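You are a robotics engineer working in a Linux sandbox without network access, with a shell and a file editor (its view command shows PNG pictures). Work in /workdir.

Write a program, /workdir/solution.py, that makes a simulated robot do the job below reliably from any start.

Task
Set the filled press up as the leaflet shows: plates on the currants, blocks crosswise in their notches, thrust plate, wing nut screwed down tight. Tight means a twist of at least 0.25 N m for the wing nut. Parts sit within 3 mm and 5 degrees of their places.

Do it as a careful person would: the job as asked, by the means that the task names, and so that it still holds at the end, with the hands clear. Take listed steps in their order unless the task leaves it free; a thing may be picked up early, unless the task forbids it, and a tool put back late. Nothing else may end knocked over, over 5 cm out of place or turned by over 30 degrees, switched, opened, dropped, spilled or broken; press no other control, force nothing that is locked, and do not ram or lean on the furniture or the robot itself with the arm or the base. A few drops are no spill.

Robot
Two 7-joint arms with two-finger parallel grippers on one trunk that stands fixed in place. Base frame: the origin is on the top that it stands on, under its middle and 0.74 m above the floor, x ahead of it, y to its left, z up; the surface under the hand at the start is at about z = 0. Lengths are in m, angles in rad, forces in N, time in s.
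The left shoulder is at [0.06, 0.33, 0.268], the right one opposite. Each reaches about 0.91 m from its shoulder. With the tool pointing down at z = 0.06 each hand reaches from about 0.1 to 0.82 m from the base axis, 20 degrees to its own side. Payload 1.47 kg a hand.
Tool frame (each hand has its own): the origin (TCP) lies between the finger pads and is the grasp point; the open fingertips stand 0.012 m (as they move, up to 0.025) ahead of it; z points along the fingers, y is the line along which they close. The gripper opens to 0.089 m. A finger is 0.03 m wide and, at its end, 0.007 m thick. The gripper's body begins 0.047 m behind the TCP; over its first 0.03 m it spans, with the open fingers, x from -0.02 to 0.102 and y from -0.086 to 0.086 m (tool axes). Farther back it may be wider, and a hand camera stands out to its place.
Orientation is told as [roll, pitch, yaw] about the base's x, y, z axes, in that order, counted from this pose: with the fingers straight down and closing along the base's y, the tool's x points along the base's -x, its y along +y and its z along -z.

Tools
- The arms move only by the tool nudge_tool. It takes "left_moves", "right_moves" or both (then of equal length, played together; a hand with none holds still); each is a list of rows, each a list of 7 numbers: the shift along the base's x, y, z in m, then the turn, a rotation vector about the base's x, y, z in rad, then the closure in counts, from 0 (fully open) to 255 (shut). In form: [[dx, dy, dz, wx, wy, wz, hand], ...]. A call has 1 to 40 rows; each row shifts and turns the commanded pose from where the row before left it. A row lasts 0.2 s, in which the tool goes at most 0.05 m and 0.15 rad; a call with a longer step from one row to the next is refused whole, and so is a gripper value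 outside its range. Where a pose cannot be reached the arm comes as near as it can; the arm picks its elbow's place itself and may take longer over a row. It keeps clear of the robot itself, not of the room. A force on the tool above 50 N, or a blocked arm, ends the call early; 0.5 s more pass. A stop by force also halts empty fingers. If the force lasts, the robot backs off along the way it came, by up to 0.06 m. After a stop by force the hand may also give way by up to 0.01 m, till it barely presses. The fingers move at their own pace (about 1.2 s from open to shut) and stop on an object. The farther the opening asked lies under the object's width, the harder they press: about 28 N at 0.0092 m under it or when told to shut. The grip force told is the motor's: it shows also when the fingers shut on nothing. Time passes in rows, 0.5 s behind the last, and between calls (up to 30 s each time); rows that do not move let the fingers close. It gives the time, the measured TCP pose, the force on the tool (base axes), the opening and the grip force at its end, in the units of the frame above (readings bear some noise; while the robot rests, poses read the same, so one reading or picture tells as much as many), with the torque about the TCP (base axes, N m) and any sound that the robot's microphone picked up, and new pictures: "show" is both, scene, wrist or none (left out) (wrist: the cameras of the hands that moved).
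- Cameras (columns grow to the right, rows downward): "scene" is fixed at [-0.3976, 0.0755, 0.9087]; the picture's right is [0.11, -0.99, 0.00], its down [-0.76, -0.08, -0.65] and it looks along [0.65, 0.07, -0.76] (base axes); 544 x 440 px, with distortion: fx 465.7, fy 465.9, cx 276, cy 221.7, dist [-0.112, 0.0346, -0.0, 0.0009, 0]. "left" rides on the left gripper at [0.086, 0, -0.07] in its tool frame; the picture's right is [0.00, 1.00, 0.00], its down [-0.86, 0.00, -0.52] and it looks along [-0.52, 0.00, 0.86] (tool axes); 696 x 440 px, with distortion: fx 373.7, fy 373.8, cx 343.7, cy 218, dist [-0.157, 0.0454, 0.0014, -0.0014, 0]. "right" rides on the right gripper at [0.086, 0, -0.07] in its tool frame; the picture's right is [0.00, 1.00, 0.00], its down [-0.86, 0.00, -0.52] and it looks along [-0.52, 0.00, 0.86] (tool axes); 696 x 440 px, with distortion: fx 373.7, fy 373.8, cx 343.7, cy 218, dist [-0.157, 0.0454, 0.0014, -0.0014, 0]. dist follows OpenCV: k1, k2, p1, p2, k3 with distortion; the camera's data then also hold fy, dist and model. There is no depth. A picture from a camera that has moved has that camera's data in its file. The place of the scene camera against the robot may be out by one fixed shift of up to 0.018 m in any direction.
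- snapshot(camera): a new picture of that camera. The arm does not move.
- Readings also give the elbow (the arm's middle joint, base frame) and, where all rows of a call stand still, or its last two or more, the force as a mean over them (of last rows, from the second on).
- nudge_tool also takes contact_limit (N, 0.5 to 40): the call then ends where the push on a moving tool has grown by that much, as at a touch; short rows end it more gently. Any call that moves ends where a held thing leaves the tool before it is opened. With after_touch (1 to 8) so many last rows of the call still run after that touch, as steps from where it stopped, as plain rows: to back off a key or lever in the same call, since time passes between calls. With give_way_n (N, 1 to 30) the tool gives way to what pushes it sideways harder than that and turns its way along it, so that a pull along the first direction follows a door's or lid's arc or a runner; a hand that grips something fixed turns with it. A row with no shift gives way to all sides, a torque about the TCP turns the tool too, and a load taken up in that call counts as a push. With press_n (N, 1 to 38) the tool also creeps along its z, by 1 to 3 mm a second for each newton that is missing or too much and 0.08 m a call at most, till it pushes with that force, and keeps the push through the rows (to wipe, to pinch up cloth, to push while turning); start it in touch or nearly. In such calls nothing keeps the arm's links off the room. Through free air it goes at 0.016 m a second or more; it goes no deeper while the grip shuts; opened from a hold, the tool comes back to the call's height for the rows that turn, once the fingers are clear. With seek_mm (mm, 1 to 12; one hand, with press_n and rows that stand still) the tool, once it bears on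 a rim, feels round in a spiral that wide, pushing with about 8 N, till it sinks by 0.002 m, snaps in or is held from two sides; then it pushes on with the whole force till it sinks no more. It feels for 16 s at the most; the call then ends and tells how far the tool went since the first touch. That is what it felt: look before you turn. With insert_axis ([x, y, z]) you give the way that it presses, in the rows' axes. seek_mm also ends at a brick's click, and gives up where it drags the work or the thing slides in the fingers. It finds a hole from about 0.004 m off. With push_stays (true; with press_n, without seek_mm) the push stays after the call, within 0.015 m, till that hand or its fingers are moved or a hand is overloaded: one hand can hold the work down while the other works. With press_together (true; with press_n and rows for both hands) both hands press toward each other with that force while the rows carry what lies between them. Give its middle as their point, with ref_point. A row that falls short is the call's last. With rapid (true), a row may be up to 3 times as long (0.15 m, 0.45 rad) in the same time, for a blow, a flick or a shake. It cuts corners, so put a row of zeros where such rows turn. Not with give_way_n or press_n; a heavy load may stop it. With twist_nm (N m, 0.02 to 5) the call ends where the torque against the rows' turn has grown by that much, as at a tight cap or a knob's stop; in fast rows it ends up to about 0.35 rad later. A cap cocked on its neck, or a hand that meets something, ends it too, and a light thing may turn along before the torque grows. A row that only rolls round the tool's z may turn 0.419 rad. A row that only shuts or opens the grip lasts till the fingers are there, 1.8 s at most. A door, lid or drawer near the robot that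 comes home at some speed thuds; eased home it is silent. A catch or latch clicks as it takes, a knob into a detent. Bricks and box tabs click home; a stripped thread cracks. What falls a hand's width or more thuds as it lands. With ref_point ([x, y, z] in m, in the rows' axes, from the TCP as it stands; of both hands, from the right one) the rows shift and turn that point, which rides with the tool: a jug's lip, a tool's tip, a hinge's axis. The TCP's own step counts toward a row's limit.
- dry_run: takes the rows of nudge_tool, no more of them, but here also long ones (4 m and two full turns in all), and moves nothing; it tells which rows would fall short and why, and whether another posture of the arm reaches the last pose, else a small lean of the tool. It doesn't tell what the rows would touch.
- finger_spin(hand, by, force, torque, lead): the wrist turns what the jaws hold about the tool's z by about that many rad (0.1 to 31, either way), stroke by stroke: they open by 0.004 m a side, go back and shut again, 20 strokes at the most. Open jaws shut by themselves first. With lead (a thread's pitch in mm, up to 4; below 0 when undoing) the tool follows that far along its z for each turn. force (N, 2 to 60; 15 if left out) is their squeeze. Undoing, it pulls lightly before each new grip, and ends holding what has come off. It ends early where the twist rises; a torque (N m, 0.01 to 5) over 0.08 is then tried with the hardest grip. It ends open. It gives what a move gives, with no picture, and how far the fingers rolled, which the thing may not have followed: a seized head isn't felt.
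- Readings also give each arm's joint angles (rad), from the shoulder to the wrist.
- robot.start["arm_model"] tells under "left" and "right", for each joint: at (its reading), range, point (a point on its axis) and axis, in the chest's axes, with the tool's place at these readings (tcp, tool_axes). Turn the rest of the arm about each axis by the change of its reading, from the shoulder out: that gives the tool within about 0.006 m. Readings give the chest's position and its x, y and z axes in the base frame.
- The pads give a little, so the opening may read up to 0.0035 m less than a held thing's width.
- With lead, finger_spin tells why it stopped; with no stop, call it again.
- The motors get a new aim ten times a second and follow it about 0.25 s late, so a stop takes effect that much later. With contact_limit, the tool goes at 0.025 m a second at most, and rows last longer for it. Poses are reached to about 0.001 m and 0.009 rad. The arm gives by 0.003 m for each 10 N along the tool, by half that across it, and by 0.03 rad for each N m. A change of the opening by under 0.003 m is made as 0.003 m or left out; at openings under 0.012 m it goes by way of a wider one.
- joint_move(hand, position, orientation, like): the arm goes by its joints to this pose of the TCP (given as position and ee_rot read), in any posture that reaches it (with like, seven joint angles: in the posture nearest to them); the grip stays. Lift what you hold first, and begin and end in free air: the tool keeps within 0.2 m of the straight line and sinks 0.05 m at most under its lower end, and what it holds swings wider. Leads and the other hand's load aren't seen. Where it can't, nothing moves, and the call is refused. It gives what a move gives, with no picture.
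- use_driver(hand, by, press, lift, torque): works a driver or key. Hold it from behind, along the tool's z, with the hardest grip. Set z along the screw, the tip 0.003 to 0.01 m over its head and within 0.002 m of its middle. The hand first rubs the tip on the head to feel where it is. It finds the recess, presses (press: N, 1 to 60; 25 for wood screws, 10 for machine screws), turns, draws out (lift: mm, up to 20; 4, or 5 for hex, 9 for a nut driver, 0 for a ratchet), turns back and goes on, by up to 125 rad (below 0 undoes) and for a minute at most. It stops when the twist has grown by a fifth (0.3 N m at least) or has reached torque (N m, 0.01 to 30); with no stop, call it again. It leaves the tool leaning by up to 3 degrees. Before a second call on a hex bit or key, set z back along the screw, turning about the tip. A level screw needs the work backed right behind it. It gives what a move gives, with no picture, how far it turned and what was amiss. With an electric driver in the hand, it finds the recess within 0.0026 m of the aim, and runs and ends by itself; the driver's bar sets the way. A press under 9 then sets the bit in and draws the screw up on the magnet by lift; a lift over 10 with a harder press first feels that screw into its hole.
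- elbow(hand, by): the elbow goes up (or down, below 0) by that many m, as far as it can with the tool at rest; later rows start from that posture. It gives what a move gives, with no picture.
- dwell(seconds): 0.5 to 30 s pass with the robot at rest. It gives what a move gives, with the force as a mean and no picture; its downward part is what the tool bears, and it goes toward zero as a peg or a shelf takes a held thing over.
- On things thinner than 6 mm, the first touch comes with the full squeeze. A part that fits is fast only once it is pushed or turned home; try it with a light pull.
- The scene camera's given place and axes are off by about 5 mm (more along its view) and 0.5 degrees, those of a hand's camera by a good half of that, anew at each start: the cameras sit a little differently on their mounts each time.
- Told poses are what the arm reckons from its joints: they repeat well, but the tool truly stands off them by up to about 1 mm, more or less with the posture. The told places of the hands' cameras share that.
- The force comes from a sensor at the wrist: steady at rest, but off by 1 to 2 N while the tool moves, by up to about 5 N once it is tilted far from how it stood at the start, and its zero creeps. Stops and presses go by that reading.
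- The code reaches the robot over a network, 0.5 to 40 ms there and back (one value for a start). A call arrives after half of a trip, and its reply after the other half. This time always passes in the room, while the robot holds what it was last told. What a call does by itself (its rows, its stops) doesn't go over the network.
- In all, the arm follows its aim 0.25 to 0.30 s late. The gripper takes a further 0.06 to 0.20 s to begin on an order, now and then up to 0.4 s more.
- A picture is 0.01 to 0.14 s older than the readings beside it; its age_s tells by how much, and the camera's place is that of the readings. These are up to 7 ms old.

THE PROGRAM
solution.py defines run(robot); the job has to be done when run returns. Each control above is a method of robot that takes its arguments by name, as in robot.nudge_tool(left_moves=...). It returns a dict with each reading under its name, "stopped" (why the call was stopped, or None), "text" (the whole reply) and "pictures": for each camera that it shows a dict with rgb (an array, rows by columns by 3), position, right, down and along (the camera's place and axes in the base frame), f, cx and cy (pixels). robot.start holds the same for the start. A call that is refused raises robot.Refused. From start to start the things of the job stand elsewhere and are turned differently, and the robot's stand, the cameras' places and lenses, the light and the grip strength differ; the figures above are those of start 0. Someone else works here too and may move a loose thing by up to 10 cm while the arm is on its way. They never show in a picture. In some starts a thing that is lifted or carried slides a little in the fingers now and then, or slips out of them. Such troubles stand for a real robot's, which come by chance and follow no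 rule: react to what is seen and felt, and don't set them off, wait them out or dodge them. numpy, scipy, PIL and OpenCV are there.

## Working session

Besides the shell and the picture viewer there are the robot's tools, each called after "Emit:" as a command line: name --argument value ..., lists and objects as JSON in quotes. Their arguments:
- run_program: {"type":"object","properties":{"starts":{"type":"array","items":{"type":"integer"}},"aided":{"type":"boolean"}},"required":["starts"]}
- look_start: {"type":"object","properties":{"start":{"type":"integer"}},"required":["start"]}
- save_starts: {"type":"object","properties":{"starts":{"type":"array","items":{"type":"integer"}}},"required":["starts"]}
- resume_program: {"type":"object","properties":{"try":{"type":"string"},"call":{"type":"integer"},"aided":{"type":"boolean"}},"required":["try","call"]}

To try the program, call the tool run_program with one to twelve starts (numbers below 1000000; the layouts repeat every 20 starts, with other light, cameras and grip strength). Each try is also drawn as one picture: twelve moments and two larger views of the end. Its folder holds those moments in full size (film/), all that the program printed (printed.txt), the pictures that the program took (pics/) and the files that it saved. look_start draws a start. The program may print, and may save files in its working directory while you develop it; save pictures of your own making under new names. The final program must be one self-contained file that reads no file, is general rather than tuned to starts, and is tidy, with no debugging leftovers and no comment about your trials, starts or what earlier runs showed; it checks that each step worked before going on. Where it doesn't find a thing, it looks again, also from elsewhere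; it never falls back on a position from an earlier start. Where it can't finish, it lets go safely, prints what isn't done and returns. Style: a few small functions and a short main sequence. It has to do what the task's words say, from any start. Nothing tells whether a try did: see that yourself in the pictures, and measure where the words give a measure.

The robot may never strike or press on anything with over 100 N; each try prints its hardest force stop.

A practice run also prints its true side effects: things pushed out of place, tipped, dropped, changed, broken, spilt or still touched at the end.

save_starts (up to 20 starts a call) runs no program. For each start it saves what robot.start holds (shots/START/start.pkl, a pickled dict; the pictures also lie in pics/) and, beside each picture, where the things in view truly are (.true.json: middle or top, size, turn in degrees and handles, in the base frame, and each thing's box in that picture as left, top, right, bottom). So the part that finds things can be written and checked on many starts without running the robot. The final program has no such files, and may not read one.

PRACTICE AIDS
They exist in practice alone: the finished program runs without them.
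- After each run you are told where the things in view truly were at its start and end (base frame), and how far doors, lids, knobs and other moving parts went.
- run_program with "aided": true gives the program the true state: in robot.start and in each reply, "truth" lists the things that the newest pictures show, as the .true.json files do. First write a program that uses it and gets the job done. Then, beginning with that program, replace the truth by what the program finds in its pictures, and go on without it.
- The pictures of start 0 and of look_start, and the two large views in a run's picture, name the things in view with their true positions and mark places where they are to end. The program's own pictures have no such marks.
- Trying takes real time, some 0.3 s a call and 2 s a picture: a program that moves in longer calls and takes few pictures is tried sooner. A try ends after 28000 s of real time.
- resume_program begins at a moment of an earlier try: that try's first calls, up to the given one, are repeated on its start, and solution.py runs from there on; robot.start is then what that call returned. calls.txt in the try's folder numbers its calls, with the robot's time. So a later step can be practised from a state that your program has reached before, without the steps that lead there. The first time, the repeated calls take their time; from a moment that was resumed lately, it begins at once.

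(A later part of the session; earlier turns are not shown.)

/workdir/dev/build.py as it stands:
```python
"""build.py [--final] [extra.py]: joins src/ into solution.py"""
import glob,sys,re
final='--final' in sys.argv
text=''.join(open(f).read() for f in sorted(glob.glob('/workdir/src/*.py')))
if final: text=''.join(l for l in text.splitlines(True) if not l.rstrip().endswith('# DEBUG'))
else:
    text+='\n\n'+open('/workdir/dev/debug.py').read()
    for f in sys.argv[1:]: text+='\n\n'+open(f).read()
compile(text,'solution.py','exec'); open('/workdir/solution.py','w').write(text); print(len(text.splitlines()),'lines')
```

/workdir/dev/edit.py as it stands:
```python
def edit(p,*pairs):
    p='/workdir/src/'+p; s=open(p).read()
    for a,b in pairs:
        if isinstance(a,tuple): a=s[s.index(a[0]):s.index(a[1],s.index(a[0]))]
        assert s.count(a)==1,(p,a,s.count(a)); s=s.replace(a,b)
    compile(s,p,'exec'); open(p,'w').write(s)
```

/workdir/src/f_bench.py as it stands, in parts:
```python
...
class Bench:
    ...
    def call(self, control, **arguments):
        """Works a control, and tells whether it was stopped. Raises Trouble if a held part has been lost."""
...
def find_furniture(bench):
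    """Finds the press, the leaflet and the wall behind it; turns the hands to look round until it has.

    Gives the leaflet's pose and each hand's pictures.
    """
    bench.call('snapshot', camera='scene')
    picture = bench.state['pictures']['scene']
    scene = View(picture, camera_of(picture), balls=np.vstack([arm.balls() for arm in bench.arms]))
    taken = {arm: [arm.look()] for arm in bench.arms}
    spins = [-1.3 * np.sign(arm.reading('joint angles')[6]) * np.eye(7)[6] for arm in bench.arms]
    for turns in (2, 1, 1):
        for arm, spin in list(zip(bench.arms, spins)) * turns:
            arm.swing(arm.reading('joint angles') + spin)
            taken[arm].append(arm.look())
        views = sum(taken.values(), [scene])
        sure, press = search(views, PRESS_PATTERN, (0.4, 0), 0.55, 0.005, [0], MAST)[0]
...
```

Emit:
run_program --starts '[139,140,142,144,145,147,149,151]'

```text
start 139: the program crashed; ended at 0 s after 1 calls; force stops 0; side effects: none; picture: runs/025_start139/film.png
truly, at the start (base frame, m): pressing plate middle [0.512, 0.493, 0.016], turned 164.0 degrees; pressing plate middle [0.528, 0.302, 0.016], turned -148.0 degrees; press block middle [0.39, 0.404, 0.012], turned -144.0 degrees; press block middle [0.099, 0.084, 0.012], turned 135.0 degrees; press block middle [0.214, 0.299, 0.012], turned 124.0 degrees; press block middle [0.168, 0.258, 0.012], turned -41.0 degrees; press block middle [0.318, -0.013, 0.012], turned 60.0 degrees; press block middle [0.248, 0.118, 0.012], turned 156.0 degrees; thrust plate middle [0.663, 0.557, 0.009], turned 150.0 degrees; wing nut middle [0.717, 0.422, 0.018], turned 144.0 degrees; juice dish middle [0.382, 0.113, 0.013], turned -135.0 degrees
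truly, at the end (base frame, m): pressing plate middle [0.512, 0.493, 0.016], turned 164.0 degrees; pressing plate middle [0.528, 0.302, 0.016], turned -148.0 degrees; press block middle [0.39, 0.404, 0.012], turned -144.0 degrees; press block middle [0.099, 0.084, 0.012], turned 135.0 degrees; press block middle [0.214, 0.299, 0.012], turned 124.0 degrees; press block middle [0.168, 0.258, 0.012], turned -41.0 degrees; press block middle [0.318, -0.013, 0.012], turned 60.0 degrees; press block middle [0.248, 0.118, 0.012], turned 156.0 degrees; thrust plate middle [0.663, 0.557, 0.009], turned 150.0 degrees; wing nut middle [0.717, 0.422, 0.018], turned 144.0 degrees; juice dish middle [0.382, 0.113, 0.013], turned -135.0 degrees
Traceback (most recent call last):
  File "solution.py", line 1492, in run
    attempt(bench, survey)
    ~~~~~~~^^^^^^^^^^^^^^^
  File "solution.py", line 1329, in attempt
    if step(bench, *arguments):
       ~~~~^^^^^^^^^^^^^^^^^^^
  File "solution.py", line 1011, in survey
    leaflet, taken = find_furniture(bench)
                     ~~~~~~~~~~~~~~^^^^^^^
  File "solution.py", line 940, in find_furniture
    scene = View(picture, camera_of(picture), balls=np.vstack([arm.balls() for arm in bench.arms]))
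                                                               ~~~~~~~~~^^
  File "solution.py", line 709, in balls
    posture = self.rest if resting else self.reading('joint angles')
                                        ~~~~~~~~~~~~^^^^^^^^^^^^^^^^
  File "solution.py", line 693, in reading
    return np.array(self.bench.state[f'{self.hand}_{name}'])
                    ~~~~~~~~~~~~~~~~^^^^^^^^^^^^^^^^^^^^^^^
KeyError: 'left_joint angles'

start 140: the program crashed; ended at 0 s after 1 calls; force stops 0; side effects: none; picture: runs/025_start140/film.png
truly, at the start (base frame, m): pressing plate middle [0.45, 0.445, 0.016], turned 33.0 degrees; pressing plate middle [0.526, 0.314, 0.016], turned 146.0 degrees; press block middle [0.31, 0.354, 0.012], turned -78.0 degrees; press block middle [0.47, -0.043, 0.012], turned 178.0 degrees; press block middle [0.053, -0.18, 0.012], turned 91.0 degrees; press block middle [0.134, 0.041, 0.012], turned 41.0 degrees; press block middle [0.141, 0.192, 0.012], turned 133.0 degrees; press block middle [0.214, 0.003, 0.012], turned 173.0 degrees; thrust plate middle [0.493, 0.618, 0.009], turned 99.0 degrees; wing nut middle [0.741, 0.46, 0.018], turned 83.0 degrees; juice dish middle [0.346, 0.078, 0.013], turned -135.0 degrees
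truly, at the end (base frame, m): pressing plate middle [0.45, 0.445, 0.016], turned 33.0 degrees; pressing plate middle [0.526, 0.314, 0.016], turned 146.0 degrees; press block middle [0.31, 0.354, 0.012], turned -78.0 degrees; press block middle [0.47, -0.043, 0.012], turned 178.0 degrees; press block middle [0.053, -0.18, 0.012], turned 91.0 degrees; press block middle [0.134, 0.041, 0.012], turned 41.0 degrees; press block middle [0.141, 0.192, 0.012], turned 133.0 degrees; press block middle [0.214, 0.003, 0.012], turned 173.0 degrees; thrust plate middle [0.493, 0.618, 0.009], turned 99.0 degrees; wing nut middle [0.741, 0.46, 0.018], turned 83.0 degrees; juice dish middle [0.346, 0.078, 0.013], turned -135.0 degrees
Traceback (most recent call last):
  File "solution.py", line 1492, in run
    attempt(bench, survey)
    ~~~~~~~^^^^^^^^^^^^^^^
  File "solution.py", line 1329, in attempt
    if step(bench, *arguments):
       ~~~~^^^^^^^^^^^^^^^^^^^
  File "solution.py", line 1011, in survey
    leaflet, taken = find_furniture(bench)
                     ~~~~~~~~~~~~~~^^^^^^^
  File "solution.py", line 940, in find_furniture
    scene = View(picture, camera_of(picture), balls=np.vstack([arm.balls() for arm in bench.arms]))
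                                                               ~~~~~~~~~^^
  File "solution.py", line 709, in balls
    posture = self.rest if resting else self.reading('joint angles')
                                        ~~~~~~~~~~~~^^^^^^^^^^^^^^^^
  File "solution.py", line 693, in reading
    return np.array(self.bench.state[f'{self.hand}_{name}'])
                    ~~~~~~~~~~~~~~~~^^^^^^^^^^^^^^^^^^^^^^^
KeyError: 'left_joint angles'

start 142: the program crashed; ended at 0 s after 1 calls; force stops 0; side effects: none; picture: runs/025_start142/film.png
truly, at the start (base frame, m): pressing plate middle [0.431, 0.384, 0.016], turned 135.0 degrees; pressing plate middle [0.542, 0.452, 0.016], turned -14.0 degrees; press block middle [0.22, 0.17, 0.012], turned 129.0 degrees; press block middle [0.275, 0.353, 0.012], turned 64.0 degrees; press block middle [0.185, 0.062, 0.012], turned -55.0 degrees; press block middle [0.096, -0.129, 0.012], turned -5.0 degrees; press block middle [0.394, -0.088, 0.012], turned -57.0 degrees; press block middle [0.289, -0.14, 0.012], turned 119.0 degrees; thrust plate middle [0.737, 0.495, 0.009], turned -19.0 degrees; wing nut middle [0.629, 0.553, 0.018], turned -93.0 degrees
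truly, at the end (base frame, m): pressing plate middle [0.431, 0.384, 0.016], turned 135.0 degrees; pressing plate middle [0.542, 0.452, 0.016], turned -14.0 degrees; press block middle [0.22, 0.17, 0.012], turned 129.0 degrees; press block middle [0.275, 0.353, 0.012], turned 64.0 degrees; press block middle [0.185, 0.062, 0.012], turned -55.0 degrees; press block middle [0.096, -0.129, 0.012], turned -5.0 degrees; press block middle [0.394, -0.088, 0.012], turned -57.0 degrees; press block middle [0.289, -0.14, 0.012], turned 119.0 degrees; thrust plate middle [0.737, 0.495, 0.009], turned -19.0 degrees; wing nut middle [0.629, 0.553, 0.018], turned -93.0 degrees
Traceback (most recent call last):
  File "solution.py", line 1492, in run
    attempt(bench, survey)
    ~~~~~~~^^^^^^^^^^^^^^^
  File "solution.py", line 1329, in attempt
    if step(bench, *arguments):
       ~~~~^^^^^^^^^^^^^^^^^^^
  File "solution.py", line 1011, in survey
    leaflet, taken = find_furniture(bench)
                     ~~~~~~~~~~~~~~^^^^^^^
  File "solution.py", line 940, in find_furniture
    scene = View(picture, camera_of(picture), balls=np.vstack([arm.balls() for arm in bench.arms]))
                                                               ~~~~~~~~~^^
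  File "solution.py", line 709, in balls
    posture = self.rest if resting else self.reading('joint angles')
                                        ~~~~~~~~~~~~^^^^^^^^^^^^^^^^
  File "solution.py", line 693, in reading
    return np.array(self.bench.state[f'{self.hand}_{name}'])
                    ~~~~~~~~~~~~~~~~^^^^^^^^^^^^^^^^^^^^^^^
KeyError: 'left_joint angles'

start 144: the program crashed; ended at 0 s after 1 calls; force stops 0; side effects: none; picture: runs/025_start144/film.png
truly, at the start (base frame, m): pressing plate middle [0.658, -0.007, 0.016], turned -19.0 degrees; pressing plate middle [0.643, -0.126, 0.016], turned 174.0 degrees; press block middle [0.226, 0.146, 0.012], turned -105.0 degrees; press block middle [0.431, 0.18, 0.012], turned 110.0 degrees; press block middle [0.251, -0.003, 0.012], turned -130.0 degrees; press block middle [0.222, -0.281, 0.012], turned -37.0 degrees; press block middle [0.13, 0.031, 0.012], turned -168.0 degrees; press block middle [0.098, -0.197, 0.012], turned 124.0 degrees; thrust plate middle [0.801, 0.079, 0.009], turned -169.0 degrees; wing nut middle [0.841, -0.153, 0.018], turned -3.0 degrees; juice dish middle [0.35, -0.14, 0.013], turned 180.0 degrees
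truly, at the end (base frame, m): pressing plate middle [0.658, -0.007, 0.016], turned -19.0 degrees; pressing plate middle [0.643, -0.126, 0.016], turned 174.0 degrees; press block middle [0.226, 0.146, 0.012], turned -105.0 degrees; press block middle [0.431, 0.18, 0.012], turned 110.0 degrees; press block middle [0.251, -0.003, 0.012], turned -130.0 degrees; press block middle [0.222, -0.281, 0.012], turned -37.0 degrees; press block middle [0.13, 0.031, 0.012], turned -168.0 degrees; press block middle [0.098, -0.197, 0.012], turned 124.0 degrees; thrust plate middle [0.801, 0.079, 0.009], turned -169.0 degrees; wing nut middle [0.841, -0.153, 0.018], turned -3.0 degrees; juice dish middle [0.35, -0.14, 0.013], turned 180.0 degrees
Traceback (most recent call last):
  File "solution.py", line 1492, in run
    attempt(bench, survey)
    ~~~~~~~^^^^^^^^^^^^^^^
  File "solution.py", line 1329, in attempt
    if step(bench, *arguments):
       ~~~~^^^^^^^^^^^^^^^^^^^
  File "solution.py", line 1011, in survey
    leaflet, taken = find_furniture(bench)
                     ~~~~~~~~~~~~~~^^^^^^^
  File "solution.py", line 940, in find_furniture
    scene = View(picture, camera_of(picture), balls=np.vstack([arm.balls() for arm in bench.arms]))
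                                                               ~~~~~~~~~^^
  File "solution.py", line 709, in balls
    posture = self.rest if resting else self.reading('joint angles')
                                        ~~~~~~~~~~~~^^^^^^^^^^^^^^^^
  File "solution.py", line 693, in reading
    return np.array(self.bench.state[f'{self.hand}_{name}'])
                    ~~~~~~~~~~~~~~~~^^^^^^^^^^^^^^^^^^^^^^^
KeyError: 'left_joint angles'

start 145: the program crashed; ended at 0 s after 1 calls; force stops 0; side effects: none; picture: runs/025_start145/film.png
truly, at the start (base frame, m): pressing plate middle [0.386, 0.389, 0.016], turned -25.0 degrees; pressing plate middle [0.664, 0.33, 0.016], turned -128.0 degrees; press block middle [0.359, -0.137, 0.012], turned 68.0 degrees; press block middle [0.31, 0.037, 0.012], turned 176.0 degrees; press block middle [0.537, 0.077, 0.012], turned -120.0 degrees; press block middle [0.215, 0.315, 0.012], turned 69.0 degrees; press block middle [0.114, -0.175, 0.012], turned 58.0 degrees; press block middle [0.134, 0.14, 0.012], turned 31.0 degrees; thrust plate middle [0.44, 0.519, 0.009], turned -140.0 degrees; wing nut middle [0.649, 0.584, 0.018], turned -147.0 degrees; juice dish middle [0.417, 0.078, 0.013], turned -135.0 degrees
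truly, at the end (base frame, m): pressing plate middle [0.386, 0.389, 0.016], turned -25.0 degrees; pressing plate middle [0.664, 0.33, 0.016], turned -128.0 degrees; press block middle [0.359, -0.137, 0.012], turned 68.0 degrees; press block middle [0.31, 0.037, 0.012], turned 176.0 degrees; press block middle [0.537, 0.077, 0.012], turned -120.0 degrees; press block middle [0.215, 0.315, 0.012], turned 69.0 degrees; press block middle [0.114, -0.175, 0.012], turned 58.0 degrees; press block middle [0.134, 0.14, 0.012], turned 31.0 degrees; thrust plate middle [0.44, 0.519, 0.009], turned -140.0 degrees; wing nut middle [0.649, 0.584, 0.018], turned -147.0 degrees; juice dish middle [0.417, 0.078, 0.013], turned -135.0 degrees
Traceback (most recent call last):
  File "solution.py", line 1492, in run
    attempt(bench, survey)
    ~~~~~~~^^^^^^^^^^^^^^^
  File "solution.py", line 1329, in attempt
    if step(bench, *arguments):
       ~~~~^^^^^^^^^^^^^^^^^^^
  File "solution.py", line 1011, in survey
    leaflet, taken = find_furniture(bench)
                     ~~~~~~~~~~~~~~^^^^^^^
  File "solution.py", line 940, in find_furniture
    scene = View(picture, camera_of(picture), balls=np.vstack([arm.balls() for arm in bench.arms]))
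                                                               ~~~~~~~~~^^
  File "solution.py", line 709, in balls
    posture = self.rest if resting else self.reading('joint angles')
                                        ~~~~~~~~~~~~^^^^^^^^^^^^^^^^
  File "solution.py", line 693, in reading
    return np.array(self.bench.state[f'{self.hand}_{name}'])
                    ~~~~~~~~~~~~~~~~^^^^^^^^^^^^^^^^^^^^^^^
KeyError: 'left_joint angles'

start 147: the program crashed; ended at 0 s after 1 calls; force stops 0; side effects: none; picture: runs/025_start147/film.png
truly, at the start (base frame, m): pressing plate middle [0.569, 0.146, 0.016], turned 21.0 degrees; pressing plate middle [0.666, -0.063, 0.016], turned -45.0 degrees; press block middle [0.295, 0.227, 0.012], turned -102.0 degrees; press block middle [0.234, -0.122, 0.012], turned 79.0 degrees; press block middle [0.25, -0.02, 0.012], turned -179.0 degrees; press block middle [0.196, -0.32, 0.012], turned -113.0 degrees; press block middle [0.321, 0.086, 0.012], turned 169.0 degrees; press block middle [0.081, -0.106, 0.012], turned -70.0 degrees; thrust plate middle [0.868, 0.075, 0.009], turned -142.0 degrees; wing nut middle [0.894, -0.099, 0.018], turned -178.0 degrees; juice dish middle [0.35, -0.14, 0.013], turned 180.0 degrees
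truly, at the end (base frame, m): pressing plate middle [0.569, 0.146, 0.016], turned 21.0 degrees; pressing plate middle [0.666, -0.063, 0.016], turned -45.0 degrees; press block middle [0.295, 0.227, 0.012], turned -102.0 degrees; press block middle [0.234, -0.122, 0.012], turned 79.0 degrees; press block middle [0.25, -0.02, 0.012], turned -179.0 degrees; press block middle [0.196, -0.32, 0.012], turned -113.0 degrees; press block middle [0.321, 0.086, 0.012], turned 169.0 degrees; press block middle [0.081, -0.106, 0.012], turned -70.0 degrees; thrust plate middle [0.868, 0.075, 0.009], turned -142.0 degrees; wing nut middle [0.894, -0.099, 0.018], turned -178.0 degrees; juice dish middle [0.35, -0.14, 0.013], turned 180.0 degrees
Traceback (most recent call last):
  File "solution.py", line 1492, in run
    attempt(bench, survey)
    ~~~~~~~^^^^^^^^^^^^^^^
  File "solution.py", line 1329, in attempt
    if step(bench, *arguments):
       ~~~~^^^^^^^^^^^^^^^^^^^
  File "solution.py", line 1011, in survey
    leaflet, taken = find_furniture(bench)
                     ~~~~~~~~~~~~~~^^^^^^^
  File "solution.py", line 940, in find_furniture
    scene = View(picture, camera_of(picture), balls=np.vstack([arm.balls() for arm in bench.arms]))
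                                                               ~~~~~~~~~^^
  File "solution.py", line 709, in balls
    posture = self.rest if resting else self.reading('joint angles')
                                        ~~~~~~~~~~~~^^^^^^^^^^^^^^^^
  File "solution.py", line 693, in reading
    return np.array(self.bench.state[f'{self.hand}_{name}'])
                    ~~~~~~~~~~~~~~~~^^^^^^^^^^^^^^^^^^^^^^^
KeyError: 'left_joint angles'

start 149: the program crashed; ended at 0 s after 1 calls; force stops 0; side effects: none; picture: runs/025_start149/film.png
truly, at the start (base frame, m): pressing plate middle [0.386, 0.45, 0.016], turned -57.0 degrees; pressing plate middle [0.567, 0.299, 0.016], turned -30.0 degrees; press block middle [0.442, -0.064, 0.012], turned -130.0 degrees; press block middle [0.362, -0.02, 0.012], turned -15.0 degrees; press block middle [0.33, -0.2, 0.012], turned -46.0 degrees; press block middle [0.128, 0.126, 0.012], turned -156.0 degrees; press block middle [0.108, -0.084, 0.012], turned 13.0 degrees; press block middle [0.312, -0.099, 0.012], turned -36.0 degrees; thrust plate middle [0.574, 0.543, 0.009], turned -175.0 degrees; wing nut middle [0.785, 0.483, 0.018], turned 27.0 degrees; juice dish middle [0.417, 0.078, 0.013], turned -135.0 degrees
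truly, at the end (base frame, m): pressing plate middle [0.386, 0.45, 0.016], turned -57.0 degrees; pressing plate middle [0.567, 0.299, 0.016], turned -30.0 degrees; press block middle [0.442, -0.064, 0.012], turned -130.0 degrees; press block middle [0.362, -0.02, 0.012], turned -15.0 degrees; press block middle [0.33, -0.2, 0.012], turned -46.0 degrees; press block middle [0.128, 0.126, 0.012], turned -156.0 degrees; press block middle [0.108, -0.084, 0.012], turned 13.0 degrees; press block middle [0.312, -0.099, 0.012], turned -36.0 degrees; thrust plate middle [0.574, 0.543, 0.009], turned -175.0 degrees; wing nut middle [0.785, 0.483, 0.018], turned 27.0 degrees; juice dish middle [0.417, 0.078, 0.013], turned -135.0 degrees
Traceback (most recent call last):
  File "solution.py", line 1492, in run
    attempt(bench, survey)
    ~~~~~~~^^^^^^^^^^^^^^^
  File "solution.py", line 1329, in attempt
    if step(bench, *arguments):
       ~~~~^^^^^^^^^^^^^^^^^^^
  File "solution.py", line 1011, in survey
    leaflet, taken = find_furniture(bench)
                     ~~~~~~~~~~~~~~^^^^^^^
  File "solution.py", line 940, in find_furniture
    scene = View(picture, camera_of(picture), balls=np.vstack([arm.balls() for arm in bench.arms]))
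                                                               ~~~~~~~~~^^
  File "solution.py", line 709, in balls
    posture = self.rest if resting else self.reading('joint angles')
                                        ~~~~~~~~~~~~^^^^^^^^^^^^^^^^
  File "solution.py", line 693, in reading
    return np.array(self.bench.state[f'{self.hand}_{name}'])
                    ~~~~~~~~~~~~~~~~^^^^^^^^^^^^^^^^^^^^^^^
KeyError: 'left_joint angles'

start 151: the program crashed; ended at 0 s after 1 calls; force stops 0; side effects: none; picture: runs/025_start151/film.png
truly, at the start (base frame, m): pressing plate middle [0.328, 0.341, 0.016], turned -99.0 degrees; pressing plate middle [0.565, 0.29, 0.016], turned -114.0 degrees; press block middle [0.197, 0.073, 0.012], turned 38.0 degrees; press block middle [0.182, -0.016, 0.012], turned -140.0 degrees; press block middle [0.296, -0.087, 0.012], turned -87.0 degrees; press block middle [0.317, -0.216, 0.012], turned -41.0 degrees; press block middle [0.17, 0.157, 0.012], turned -123.0 degrees; press block middle [0.108, -0.144, 0.012], turned -40.0 degrees; thrust plate middle [0.554, 0.479, 0.009], turned -138.0 degrees; wing nut middle [0.679, 0.385, 0.018], turned -116.0 degrees; juice dish middle [0.346, 0.007, 0.013], turned -135.0 degrees
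truly, at the end (base frame, m): pressing plate middle [0.328, 0.341, 0.016], turned -99.0 degrees; pressing plate middle [0.565, 0.29, 0.016], turned -114.0 degrees; press block middle [0.197, 0.073, 0.012], turned 38.0 degrees; press block middle [0.182, -0.016, 0.012], turned -140.0 degrees; press block middle [0.296, -0.087, 0.012], turned -87.0 degrees; press block middle [0.317, -0.216, 0.012], turned -41.0 degrees; press block middle [0.17, 0.157, 0.012], turned -123.0 degrees; press block middle [0.108, -0.144, 0.012], turned -40.0 degrees; thrust plate middle [0.554, 0.479, 0.009], turned -138.0 degrees; wing nut middle [0.679, 0.385, 0.018], turned -116.0 degrees; juice dish middle [0.346, 0.007, 0.013], turned -135.0 degrees
Traceback (most recent call last):
  File "solution.py", line 1492, in run
    attempt(bench, survey)
    ~~~~~~~^^^^^^^^^^^^^^^
  File "solution.py", line 1329, in attempt
    if step(bench, *arguments):
       ~~~~^^^^^^^^^^^^^^^^^^^
  File "solution.py", line 1011, in survey
    leaflet, taken = find_furniture(bench)
                     ~~~~~~~~~~~~~~^^^^^^^
  File "solution.py", line 940, in find_furniture
    scene = View(picture, camera_of(picture), balls=np.vstack([arm.balls() for arm in bench.arms]))
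                                                               ~~~~~~~~~^^
  File "solution.py", line 709, in balls
    posture = self.rest if resting else self.reading('joint angles')
                                        ~~~~~~~~~~~~^^^^^^^^^^^^^^^^
  File "solution.py", line 693, in reading
    return np.array(self.bench.state[f'{self.hand}_{name}'])
                    ~~~~~~~~~~~~~~~~^^^^^^^^^^^^^^^^^^^^^^^
KeyError: 'left_joint angles'
```

```bash
cd /workdir; rm -rf runs/025*; python3 - <<'E'
import sys; sys.path.insert(0,'/workdir/dev')
from edit import edit
edit('f_bench.py',("""    bench.call('snapshot', camera='scene')
    picture = bench.state['pictures']['scene']
""","""    picture = bench.robot.snapshot(camera='scene')['pictures']['scene']
"""))
E
python3 dev/build.py
```

```text
1538 lines
```

Emit:
run_program --starts '[159]'

```text
start 159: the program ran to its end; ended at 975 s after 475 calls; force stops 0; side effects: none; picture: runs/026_start159/film.png
truly, at the start (base frame, m): pressing plate middle [0.512, 0.493, 0.016], turned 164.0 degrees; pressing plate middle [0.528, 0.302, 0.016], turned -148.0 degrees; press block middle [0.39, 0.404, 0.012], turned -144.0 degrees; press block middle [0.099, 0.084, 0.012], turned 135.0 degrees; press block middle [0.214, 0.299, 0.012], turned 124.0 degrees; press block middle [0.168, 0.258, 0.012], turned -41.0 degrees; press block middle [0.318, -0.013, 0.012], turned 60.0 degrees; press block middle [0.248, 0.118, 0.012], turned 156.0 degrees; thrust plate middle [0.663, 0.557, 0.009], turned 150.0 degrees; wing nut middle [0.717, 0.422, 0.018], turned 144.0 degrees; juice dish middle [0.382, 0.113, 0.013], turned -135.0 degrees
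truly, at the end (base frame, m): pressing plate middle [0.358, 0.279, 0.14], turned 45.0 degrees; pressing plate middle [0.407, 0.23, 0.14], turned -135.0 degrees; press block middle [0.359, 0.278, 0.172], turned -135.0 degrees; press block middle [0.405, 0.232, 0.172], turned -135.0 degrees; press block middle [0.36, 0.232, 0.186], turned -44.0 degrees; press block middle [0.405, 0.277, 0.186], turned 135.0 degrees; press block middle [0.404, 0.277, 0.158], turned -45.0 degrees; press block middle [0.359, 0.232, 0.158], turned -45.0 degrees; thrust plate middle [0.382, 0.255, 0.207], turned 100.0 degrees; wing nut middle [0.382, 0.254, 0.234], turned 11.0 degrees
50 Trying again: the pressing plate needs another grip.
50 BRING left pressing plate  [525.9 304.0 0.0 | -148.39 0.00 0.00] [50]
174 BRING right press block  [169.1 259.4 0.0 | -41.72 0.00 0.00] [174]
222 BRING left press block  [211.5 302.9 -0.0 | -56.58 0.00 0.00] [222]
303 SLIP wing nut [303] [707.0 404.9 63.9 | 149.23 -0.56 -0.29]
303 Trying again: the wing nut slipped out of the fingers.
312 BRING left wing nut tipped [709.5 398.3 14.5 | -63.65 -1.27 85.10] [312]
472 The press is set up and the wing nut is tight.
```

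```bash
cd /workdir; ls; wc -l src/*; ls runs 2>/dev/null | tail -5; ls -d 0* 2>/dev/null | tail
```

```text
dev
pics
runs
shots
solution.py
src
start0
  128 src/a_geometry.py
  177 src/b_things.py
  277 src/c_vision.py
   93 src/d_arm.py
  184 src/e_motion.py
  200 src/f_bench.py
  251 src/g_handling.py
  187 src/h_task.py
 1497 total
023_start132
023_start137
023_start138
024_start121
026_start159
```

```bash
cd /workdir; cat dev/build.py; cat dev/debug.py; cat src/a_geometry.py src/b_things.py
```

```text
"""build.py [--final] [extra.py]: joins src/ into solution.py"""
import glob,sys,re
final='--final' in sys.argv
text=''.join(open(f).read() for f in sorted(glob.glob('/workdir/src/*.py')))
if final: text=''.join(l for l in text.splitlines(True) if not l.rstrip().endswith('# DEBUG'))
else:
    text+='\n\n'+open('/workdir/dev/debug.py').read()
    for f in sys.argv[1:]: text+='\n\n'+open(f).read()
compile(text,'solution.py','exec'); open('/workdir/solution.py','w').write(text); print(len(text.splitlines()),'lines')
import pickle,builtins,time as _time,os as _os
np.set_printoptions(precision=4,suppress=True,linewidth=200)
LOUD=('Trying','Not done','The press','SLIP',"BRING","SHOVE")
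OFFLINE=_os.path.exists('/workdir/dev/load.py') and 'mont' in globals()
def print(*a,**k):
    if OFFLINE: return builtins.print(*a,**k)
    with open('log.txt','a') as f: builtins.print(*a,file=f)
    if str(a[0]).startswith(LOUD): builtins.print(N[0],str(' '.join(map(str,a)))[:110])
_call=Bench.call; N=[0]; LIMIT=[10**9 if OFFLINE else 800]
def _c(self,control,**a):
    N[0]+=1
    if N[0]>LIMIT[0]: raise Impasse('too many calls')
    try: return _call(self,control,**a)
    except self.robot.Refused as e: print('   REFUSED',control,str(e)[:200]); raise
    finally:
        st=self.state.get('stopped')
        if st and 'changed by as much' not in str(st): print('   call',N[0],control,'stopped:',str(st)[:150])
        t=[l for l in self.state.get('text','').split('\n') if ('heard' in l or 'sound' in l)]
        if t and not OFFLINE: print('   call',N[0],t)
Bench.call=_c
def mm(T): n=numbers(T); return '[%.1f %.1f %.1f | %.2f %.2f %.2f]'%(*(n[:3]*1000),*np.degrees(n[3:]))
def _p(p): return p and (KINDS.index(p.kind),p.place,p.sure)
def _u(t): return t and Part(KINDS[t[0]],t[1],t[2])
def dump(bench,name=None,views=()):
    if OFFLINE: return
    views=[views] if isinstance(views,View) else views
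    d=dict(press=bench.press,room=bench.room,on_table=bench.on_table,loose=list(map(_p,bench.loose)),stack=list(map(_p,bench.stack)),main=bench.arms.index(bench.main),
      arms=[(a.closure,_p(a.held),a.held_width,(a.parked,a.rest),a.lens,vars(a.linkage)) for a in bench.arms],state=bench.state,n=N[0],
      views=[(v.picture,v.camera,v.blind,v.free) for v in views])
    pickle.dump(d,open(f'{N[0]:04d}_{name}.pkl','wb'))
def undump(d,robot=None):
    b=Bench.__new__(Bench); b.robot=robot; b.state=robot.start if robot else d['state']; b.press,b.room,b.on_table=d['press'],d['room'],d['on_table']
    b.loose=list(map(_u,d['loose'])); b.stack=list(map(_u,d['stack'])); b.arms=[]; b.tried=[]; b.open_slots=[]
    for h,(c,held,w,pk,l,v) in zip(('left','right'),d['arms']):
        a=Arm.__new__(Arm); a.trail=[]; a.bench,a.hand,a.closure,a.held,a.held_width,(a.parked,a.rest),a.lens=b,h,c,_u(held),w,pk,l; a.linkage=Linkage.__new__(Linkage); vars(a.linkage).update(v); b.arms.append(a)
    b.main=b.arms[d['main']]; N[0]=d['n']; b.views=[]
    for pic_,cam,blind,free in d.get('views') or []:
        v=View(pic_,cam,blind); v.free=free; b.views.append(v)
    return b
"""Sets up a filled basket press: two plates, three crosswise layers of blocks, thrust plate, wing nut.

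Poses are 4 x 4 matrices in the base frame. A part's frame lies in the middle of its underside (a plate's
under its batten), x along its length. The press's frame has x along the split between the plates.
"""
import collections
import contextlib
import itertools

import cv2
import numpy as np
from scipy.ndimage import binary_dilation
from scipy.sparse.csgraph import dijkstra
from scipy.spatial import ConvexHull
from scipy.spatial.transform import Rotation


class Trouble(Exception):
    """A step did not work, and may be tried again."""


class Impasse(Exception):
    """The job cannot go on."""


# ---------------------------------------------------------------- geometry

def pose(x=0.0, y=0.0, z=0.0, yaw=0.0, pitch=0.0, roll=0.0):
    matrix = np.eye(4)
    matrix[:3, :3] = Rotation.from_euler('xyz', [roll, pitch, yaw]).as_matrix()
    matrix[:3, 3] = x, y, z
    return matrix


def numbers(matrix):
    """The inverse of pose(): x, y, z, yaw, pitch, roll."""
    return np.r_[matrix[:3, 3], Rotation.from_matrix(matrix[:3, :3]).as_euler('xyz')[::-1]]


def carry(matrix, points):
    return np.asarray(points) @ matrix[:3, :3].T + matrix[:3, 3]


def step_between(a, b):
    """The shift and the rotation vector, in base axes, that lead from pose a to pose b."""
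    return np.r_[b[:3, 3] - a[:3, 3], Rotation.from_matrix(b[:3, :3] @ a[:3, :3].T).as_rotvec()]


def shifted(matrix, shift):
    return pose(*shift) @ matrix


def unit(vector):
    return vector / norm(vector)


def all_round(count, turns=1):
    return np.arange(count) * 2 * np.pi / count / turns


inv, norm = np.linalg.inv, np.linalg.norm
HALF_TURN, FLIP = pose(yaw=np.pi), pose(roll=np.pi)
DOWN = np.diag([-1.0, 1.0, -1.0, 1.0])      # the tool with its fingers straight down, at yaw 0


def rectangle(x0, x1, y0, y1, z):
    return np.array([[x0, y0, z], [x1, y0, z], [x1, y1, z], [x0, y1, z]])


def arc(radius, z, start=0.0, end=2 * np.pi, count=33):
    angles = np.linspace(start, end, count)
    return np.c_[radius * np.cos(angles), radius * np.sin(angles), np.full(count, z)]


def solid(*corners):
    """A convex body, as the rows (nx, ny, nz, d) of its faces."""
    return np.unique(ConvexHull(np.vstack(corners)).equations.round(6), axis=0)


def box(x0, x1, y0, y1, z0, z1):
    return solid(rectangle(x0, x1, y0, y1, z0), rectangle(x0, x1, y0, y1, z1))


def cylinder(radius, z0, z1):
    return solid(arc(radius, z0, count=21), arc(radius, z1, count=21))


def placed(matrix, solids):
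    back = inv(matrix)
    return [faces @ back for faces in solids]


def distance(points, solids):
    """How far each point lies outside the solids, at least."""
    flat = points.reshape(-1, 3).T
    return np.min([(faces[:, :3] @ flat + faces[:, 3:]).max(0) for faces in solids], axis=0).reshape(points.shape[:-1])


def hidden(eye, points, solids):
    """Which points lie behind one of the solids, seen from the eye."""
    result = np.zeros(len(points), bool)
    for faces in solids:
        height, rate = faces[:, :3] @ eye + faces[:, 3], (points - eye) @ faces[:, :3].T
        crossing = -height / np.where(abs(rate) < 1e-9, 1e-9, rate)
        enter, leave = np.where(rate <= -1e-9, crossing, 0).max(1), np.where(rate <= -1e-9, 1, crossing).min(1)
        result |= (enter < leave) & (enter < 0.995)
    return result


def edges(path, spacing=0.002, closed=False):
    """Points along an edge of a face that looks up, each with one just ahead and one just above it.

    The brighter side is on the path's left.
    """
    path = np.vstack([path, path[:1]]) if closed else np.asarray(path, float)
    triples = []
    for a, b in zip(path[:-1], path[1:]):
        count = max(1, int(norm(b - a) / spacing))
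        points = a + np.outer((np.arange(count) + 0.5) / count, b - a)
        triples.append(np.stack([points, points + unit(b - a) * 1e-4, points + [0, 0, 1e-4]], axis=1))
    return np.vstack(triples)


def beside(outline, *gaps):
    """Points that run round a closed anticlockwise outline at these gaps, inside it for gaps below zero."""
    triples = edges(outline, closed=True)
    outward = np.cross(triples[:, 1] - triples[:, 0], [0, 0, 1e4])
    return np.vstack([triples[:, 0] + gap * outward for gap in gaps])


# ---------------------------------------------------------------- the things

CURRANTS, RIM, SPINDLE_TOP = 0.124, 0.1345, 0.233       # heights above the table
NOTCH = 0.032       # from a bar's middle to each notch, and from the spindle to each bar
LAP = 0.010         # how far two crossed bars sink into each other

Shape = collections.namedtuple('Shape', 'colour edges solids')
# The tool's pose in a held part's frame, the part's width there, and how far the fingers lean sideways as they take it.
Grip = collections.namedtuple('Grip', 'hold width lean')


def fingertip(opening):
    """How far the fingertips stand ahead of the tool's origin."""
    return 0.026 - 1.8 * opening ** 2


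def grips_on(face, width, depth):
    """Straight, pitched and leaning grips from above a face, with the fingertips this deep below it."""
    slants = [(0, 0)] + [(sign * pitch, sign * lean) for sign in (1, -1) for pitch, lean in ((0.45, 0), (0.9, 0), (0, 0.3))]
    return [Grip(face @ pose(0, 0, fingertip(width) * np.cos(pitch) + 0.015 * abs(np.sin(pitch)) - depth, yaw, pitch) @ DOWN, width, lean)
            for yaw in (0, np.pi) for pitch, lean in slants]


class Kind:
    """What is known about one sort of part: its looks, its shape, how it can lie and how it can be taken.

    holds are the grips that fit into the press, tops those that can stand it upright on the table; slack is
    how far x, y, z and the tilt may be off in the press.
    """

    def __init__(self, name, colour, height, turns, lines, solids, lies, holds, grips, slack):
        self.name, self.colour, self.height, self.solids, self.slack = name, colour, height, solids, slack
        self.edges, self.round = np.vstack(lines), turns > 2
        self.turns = [pose(yaw=yaw) for yaw in all_round(turns)]
        self.holds = [Grip(turn @ hold @ HALF_TURN @ DOWN, grips[0].width, lean)
                      for turn in self.turns for hold in holds for lean in (0, 0.15, -0.15)]
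        self.grips = [grip._replace(hold=turn @ grip.hold) for turn in self.turns for grip in grips]
        self.tops = [grip for grip in self.grips if grip.hold[2, 2] < -0.5 and grip.hold[2, 0] > -0.6]
        self.points = self.edges[::len(self.edges) // 40, 0]
        attitudes = [pose(pitch=pitch, roll=roll) for pitch, roll in np.radians([(0, 0)] + lies)]
        self.rests = [shifted(attitude, [0, 0, -carry(attitude, self.edges[:, 0])[:, 2].min()]) for attitude in attitudes]
        outline = self.edges[ConvexHull(self.edges[:, 0, :2]).vertices, 0]
        outline[:, 2] = outline[:, 2].mean()
        self.pattern = [(colour, beside(outline, -0.003), 1), (colour, beside(outline, 0.012, 0.02), -1)]


def bar_top(top):
    """The edges of a bar's upper side: round its faces, along its notches and under their chamfers."""
    lines = [edges(rectangle(x0, x1, -0.01, 0.01, top), closed=True)
             for x0, x1 in ((-0.055, -0.0443), (-0.0197, 0.0197), (0.0443, 0.055))]
    for side, x in itertools.product((1, -1), (NOTCH, -NOTCH)):
        lines.append(edges([[side * (x + end), -side * 0.01, top - 0.005] for end in (-0.008, 0.008)]))
        lines.append(edges([[side * (x + 0.0108), side * y, top - 0.0015] for y in (0.01, -0.01)]))
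    return np.vstack(lines)


def bar_solids(top, bottom):
    pieces = [(-0.0548, -0.044), (-0.02, 0.02), (0.044, 0.0548)]
    return ([box(-0.0548, 0.0548, -0.0098, 0.0098, bottom, top - 0.0053)]
            + [box(x0, x1, -0.0098, 0.0098, 0.0003, top - 0.0003) for x0, x1 in pieces])


def flanks(profile, half):
    """The edges of the upright sides, at y = +-half, of a part whose right half has this (x, z) profile in mm."""
    path = np.c_[np.array(profile) / 1000, [half] * len(profile)]
    side = carry(pose(roll=np.pi / 2), np.vstack([edges(path), edges(path[::-1] * [-1, 1, 1])]))
    return np.vstack([side, carry(HALF_TURN, side)])


def rims(outline, height):
    """The lower and the upper edges of an upright wall round an anticlockwise outline."""
    points, ahead, _ = edges(outline, closed=True).swapaxes(0, 1)
    outside = points + np.cross(ahead - points, [0, 0, 1])
    return np.vstack([np.stack([points, ahead, outside], axis=1), np.stack([points, 2 * points - ahead, outside], axis=1) + [0, 0, height]])


def half_disc(z, less=0.0):
    return arc(0.069 - less, z, 0.015, np.pi - 0.015, 15) - [0, NOTCH, 0]


PROFILE = [(0, 0), (19.7, 0), (21.2, 1.5), (21.2, 5), (42.8, 5), (42.8, 1.5), (44.3, 0), (55, 0)]
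CUT_OUT = [[-0.069, -0.031], [-0.0097, -0.031], [-0.0097, -0.0226], [0.0097, -0.0226], [0.0097, -0.031]]
DISC = np.vstack([np.c_[CUT_OUT, [0] * 5], half_disc(0)[:-1]])
PLATE = Kind(
    'pressing plate', 'wood', 0.032, 1,
    [bar_top(0.032), edges(DISC + [0, 0, 0.012], closed=True), carry(FLIP, edges(DISC[::-1] * [1, -1, 1], closed=True)),
     rims(DISC, 0.012), flanks([(55, 12)] + [(x, 32 - z) for x, z in PROFILE[::-1]], 0.01)],
    bar_solids(0.032, 0.01) + [solid(half_disc(0.0003, 0.001), half_disc(0.0117, 0.001))],
    lies=[(0, 180), (0, 136), (0, 90), (0, 216)], holds=[pose(-0.039, 0, 0.043), pose(0.039, 0, 0.043, np.pi)],
    grips=sum((grips_on(pose(x, 0, 0.032), 0.02, 0.016) for x in (0, -0.039, 0.039)), [])
    + grips_on(pose(0, 0.003) @ FLIP, 0.068, 0.012) + grips_on(pose(0, 0.037, 0.006, roll=-np.pi / 2), 0.012, 0.02)
    + grips_on(pose(0.035, -0.031, 0.006, roll=np.pi / 2), 0.012, 0.016),
    slack=(0.0018, 0.0014, 0.008, 0.045))

BLOCK = Kind(
    'press block', 'wood', 0.024, 2,
    [bar_top(0.024), carry(FLIP, bar_top(0)), flanks(PROFILE + [(x, 24 - z) for x, z in PROFILE[::-1]], 0.01)],
    bar_solids(0.024, 0.0053), lies=[(0, 90), (90, 0)], holds=[pose(-0.038, 0, 0.0375)],
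    grips=sum((grips_on(pose(x, 0, 0.012, roll=roll) @ pose(z=0.022 - width / 2), width, 0.016)
               for roll, width in zip(all_round(4), (0.02, 0.024) * 2) for x in (0, -0.042)), []),
    slack=(0.0028, 0.0028, 0.0022, 0.045))

THRUST = Kind(
    'thrust plate', 'dark', 0.018, 12,
    [edges(arc(0.044, 0.005)), edges(arc(0.009, 0.018))] + [carry(FLIP, edges(arc(radius, 0))) for radius in (0.044, 0.009)],
    [cylinder(0.043, 0.0003, 0.0047), cylinder(0.0175, 0.0003, 0.0177)],
    lies=[(0, 180)], holds=[pose(z=0.0315)], grips=grips_on(pose(z=0.018), 0.036, 0.012)[:3] + grips_on(FLIP, 0.087, 0.016)[2:3],
    slack=(0.0028, 0.0028, 0.003, 0.06))

WING = [(16, 9), (41.5, 16.3), (43.2, 32.5), (40.2, 36.7), (26, 36.7), (16, 27.8)]
NUT_HALF = np.vstack([edges(arc(0.016, 0.025, 0.5, 2.64, 11))] + [
    carry(pose(x0, 0, z0, 0, np.arctan2(z0 - z1, x1 - x0)) @ FLIP, edges(side))
    for (x0, z0), (x1, z1) in np.stack([WING[:-1], WING[1:]], axis=1) / 1000
    for side in np.split(rectangle(0, np.hypot(x1 - x0, z1 - z0), -0.004, 0.004, 0), 2)])
NUT = Kind(
    'wing nut', 'red', 0.037, 2,
    [NUT_HALF, carry(HALF_TURN, NUT_HALF), edges(arc(0.0082, 0.027)[::-1]), carry(FLIP, edges(arc(0.016, 0))),
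     carry(FLIP, edges(arc(0.0082, 0)[::-1])), flanks(WING, 0.004), flanks([(16, 1), (16, 9)], 0)],
    [cylinder(0.015, 0.0003, 0.024), box(-0.041, 0.041, -0.0035, 0.0035, 0.016, 0.026),
     box(0.028, 0.041, -0.0035, 0.0035, 0.016, 0.0367), box(-0.041, -0.028, -0.0035, 0.0035, 0.016, 0.0367)],
    lies=[(0, 90), (16, 90), (-16, 90), (0, 140), (0, 180)], holds=[pose(z=0.031)],
    grips=grips_on(pose(z=0.027), 0.032, 0.02) + grips_on(pose(0.036, 0, 0.037), 0.008, 0.017) + grips_on(FLIP, 0.032, 0.014)
    + grips_on(pose(0, -0.016, 0.0135, roll=np.pi / 2), 0.027, 0.022),
    slack=(0.005, 0.005, 0.02, 0.12))
KINDS = PLATE, BLOCK, THRUST, NUT


class Part:
    """One part. It is not sure if it has fallen, or if it was not clearly seen."""

    def __init__(self, kind, place, sure=True):
        self.kind, self.place, self.sure = kind, place, sure

    def points(self):
        return carry(self.place, self.kind.points)

    def solids(self):
        return placed(self.place, self.kind.solids)

    def overlaps(self, other):
        points = self.points()
        return distance(0.55 * points + 0.45 * points.mean(0), other.solids()).min() < -0.001

    def sits_in(self, slot):
        off = inv(slot) @ self.place
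        askew = abs(off[1, 0]) if self.kind.colour == 'wood' else 0
        facing = off[0, 0] > 0 or self.kind is not PLATE
        return facing and (abs(np.r_[off[:3, 3], max(np.arccos(min(off[2, 2], 1)), askew)]) < self.kind.slack).all()


STAVES = np.vstack([carry(pose(yaw=turn * np.pi / 10), edges(rectangle(0.0712, 0.079, -0.0094, 0.0094, RIM), 0.003, True))
                    for turn in range(20)])
SPINDLE = solid(*(arc(radius, z, count=21) for radius, z in ((0.009, 0), (0.009, SPINDLE_TOP - 0.004), (0.005, SPINDLE_TOP))))
PRESS = [SPINDLE, cylinder(0.086, 0, CURRANTS), cylinder(0.1, 0, 0.062), box(-0.118, 0.118, -0.013, 0.013, 0, 0.03),
         box(-0.013, 0.013, -0.118, 0.118, 0, 0.03)] + placed(pose(0.1, 0.1), [cylinder(0.04, 0, 0.046)])
PRESS_PATTERN = [('red', np.vstack([arc(radius, RIM - 0.01) for radius in (0.03, 0.045, 0.06)]), 0.7),
                 ('red', arc(0.075, RIM, count=60), -0.5), ('wood', arc(0.075, RIM, count=60), 0.5),
                 ('wood', arc(0.125, RIM, count=60), -0.2)]
SPOUT = np.linspace([0.073, 0.073, 0.04], [0.086, 0.086, 0.04], 9)
FEET = np.vstack([arc(radius, 0.004, turn - 0.07, turn + 0.07, 5) for radius in (0.1, 0.11) for turn in np.arange(4) * np.pi / 2])
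SPOUT_PATTERN = [('red', SPOUT, 0.5), ('red', FEET, 0.4), ('paper', arc(0.033, 0.024) + [0.1, 0.1, 0], 0.3)]

SHEET = pose(y=0.097, yaw=np.pi, roll=np.pi / 3)        # the leaflet leans back on a stand; this frame has y up its face
LEAFLET = Shape('paper', carry(SHEET, edges(rectangle(-0.21, 0.21, 0, 0.297, 0), 0.006, closed=True)),
                [solid(rectangle(-0.213, 0.213, -0.1, 0.099, 0), rectangle(-0.213, 0.213, -0.1, -0.054, 0.267))])
LEAFLET_PATTERN = [('paper', carry(SHEET, np.linspace([x0, y, 0], [x1, y, 0], 30)), weight) for x0, x1, y, weight in (
    (-0.2, 0.2, 0.145, 0.4), (0.03, 0.2, 0.285, 0.15), (-0.2, 0.2, -0.02, -0.15), (0.07, 0.085, 0.06, 0.15),
    (-0.055, -0.035, 0.06, 0.15), (-0.135, -0.11, 0.06, 0.15), (0.105, 0.175, 0.06, -0.3), (-0.01, 0.05, 0.06, -0.3),
    (-0.175, -0.135, 0.2, -0.15), (-0.235, -0.22, 0.145, -0.05), (0.22, 0.235, 0.145, -0.05))]
WALL = box(-2, 2, -0.1, -0.02, -1, 0.545)       # stands a little behind the table's edge
WALL_PATTERN = [('wood', np.linspace([-0.4, y, 0], [0.4, y, 0], 100), weight)
                for y, weight in ((-0.15, 0.25), (-0.08, 0.25), (-0.03, 0.25), (-0.006, 0.25), (0.006, -0.5), (0.03, -0.5))]
TABLE = box(-2, 2, -2, 2, -1, 0)
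MAST = [cylinder(0.053, 0, 0.06), box(-0.11, 0.076, -0.029, 0.029, 0.06, 0.105),        # the robot's camera post
        solid(arc(0.025, 0.1) + [-0.012, 0, 0], arc(0.04, 0.9) + [-0.2, 0, 0])]
```

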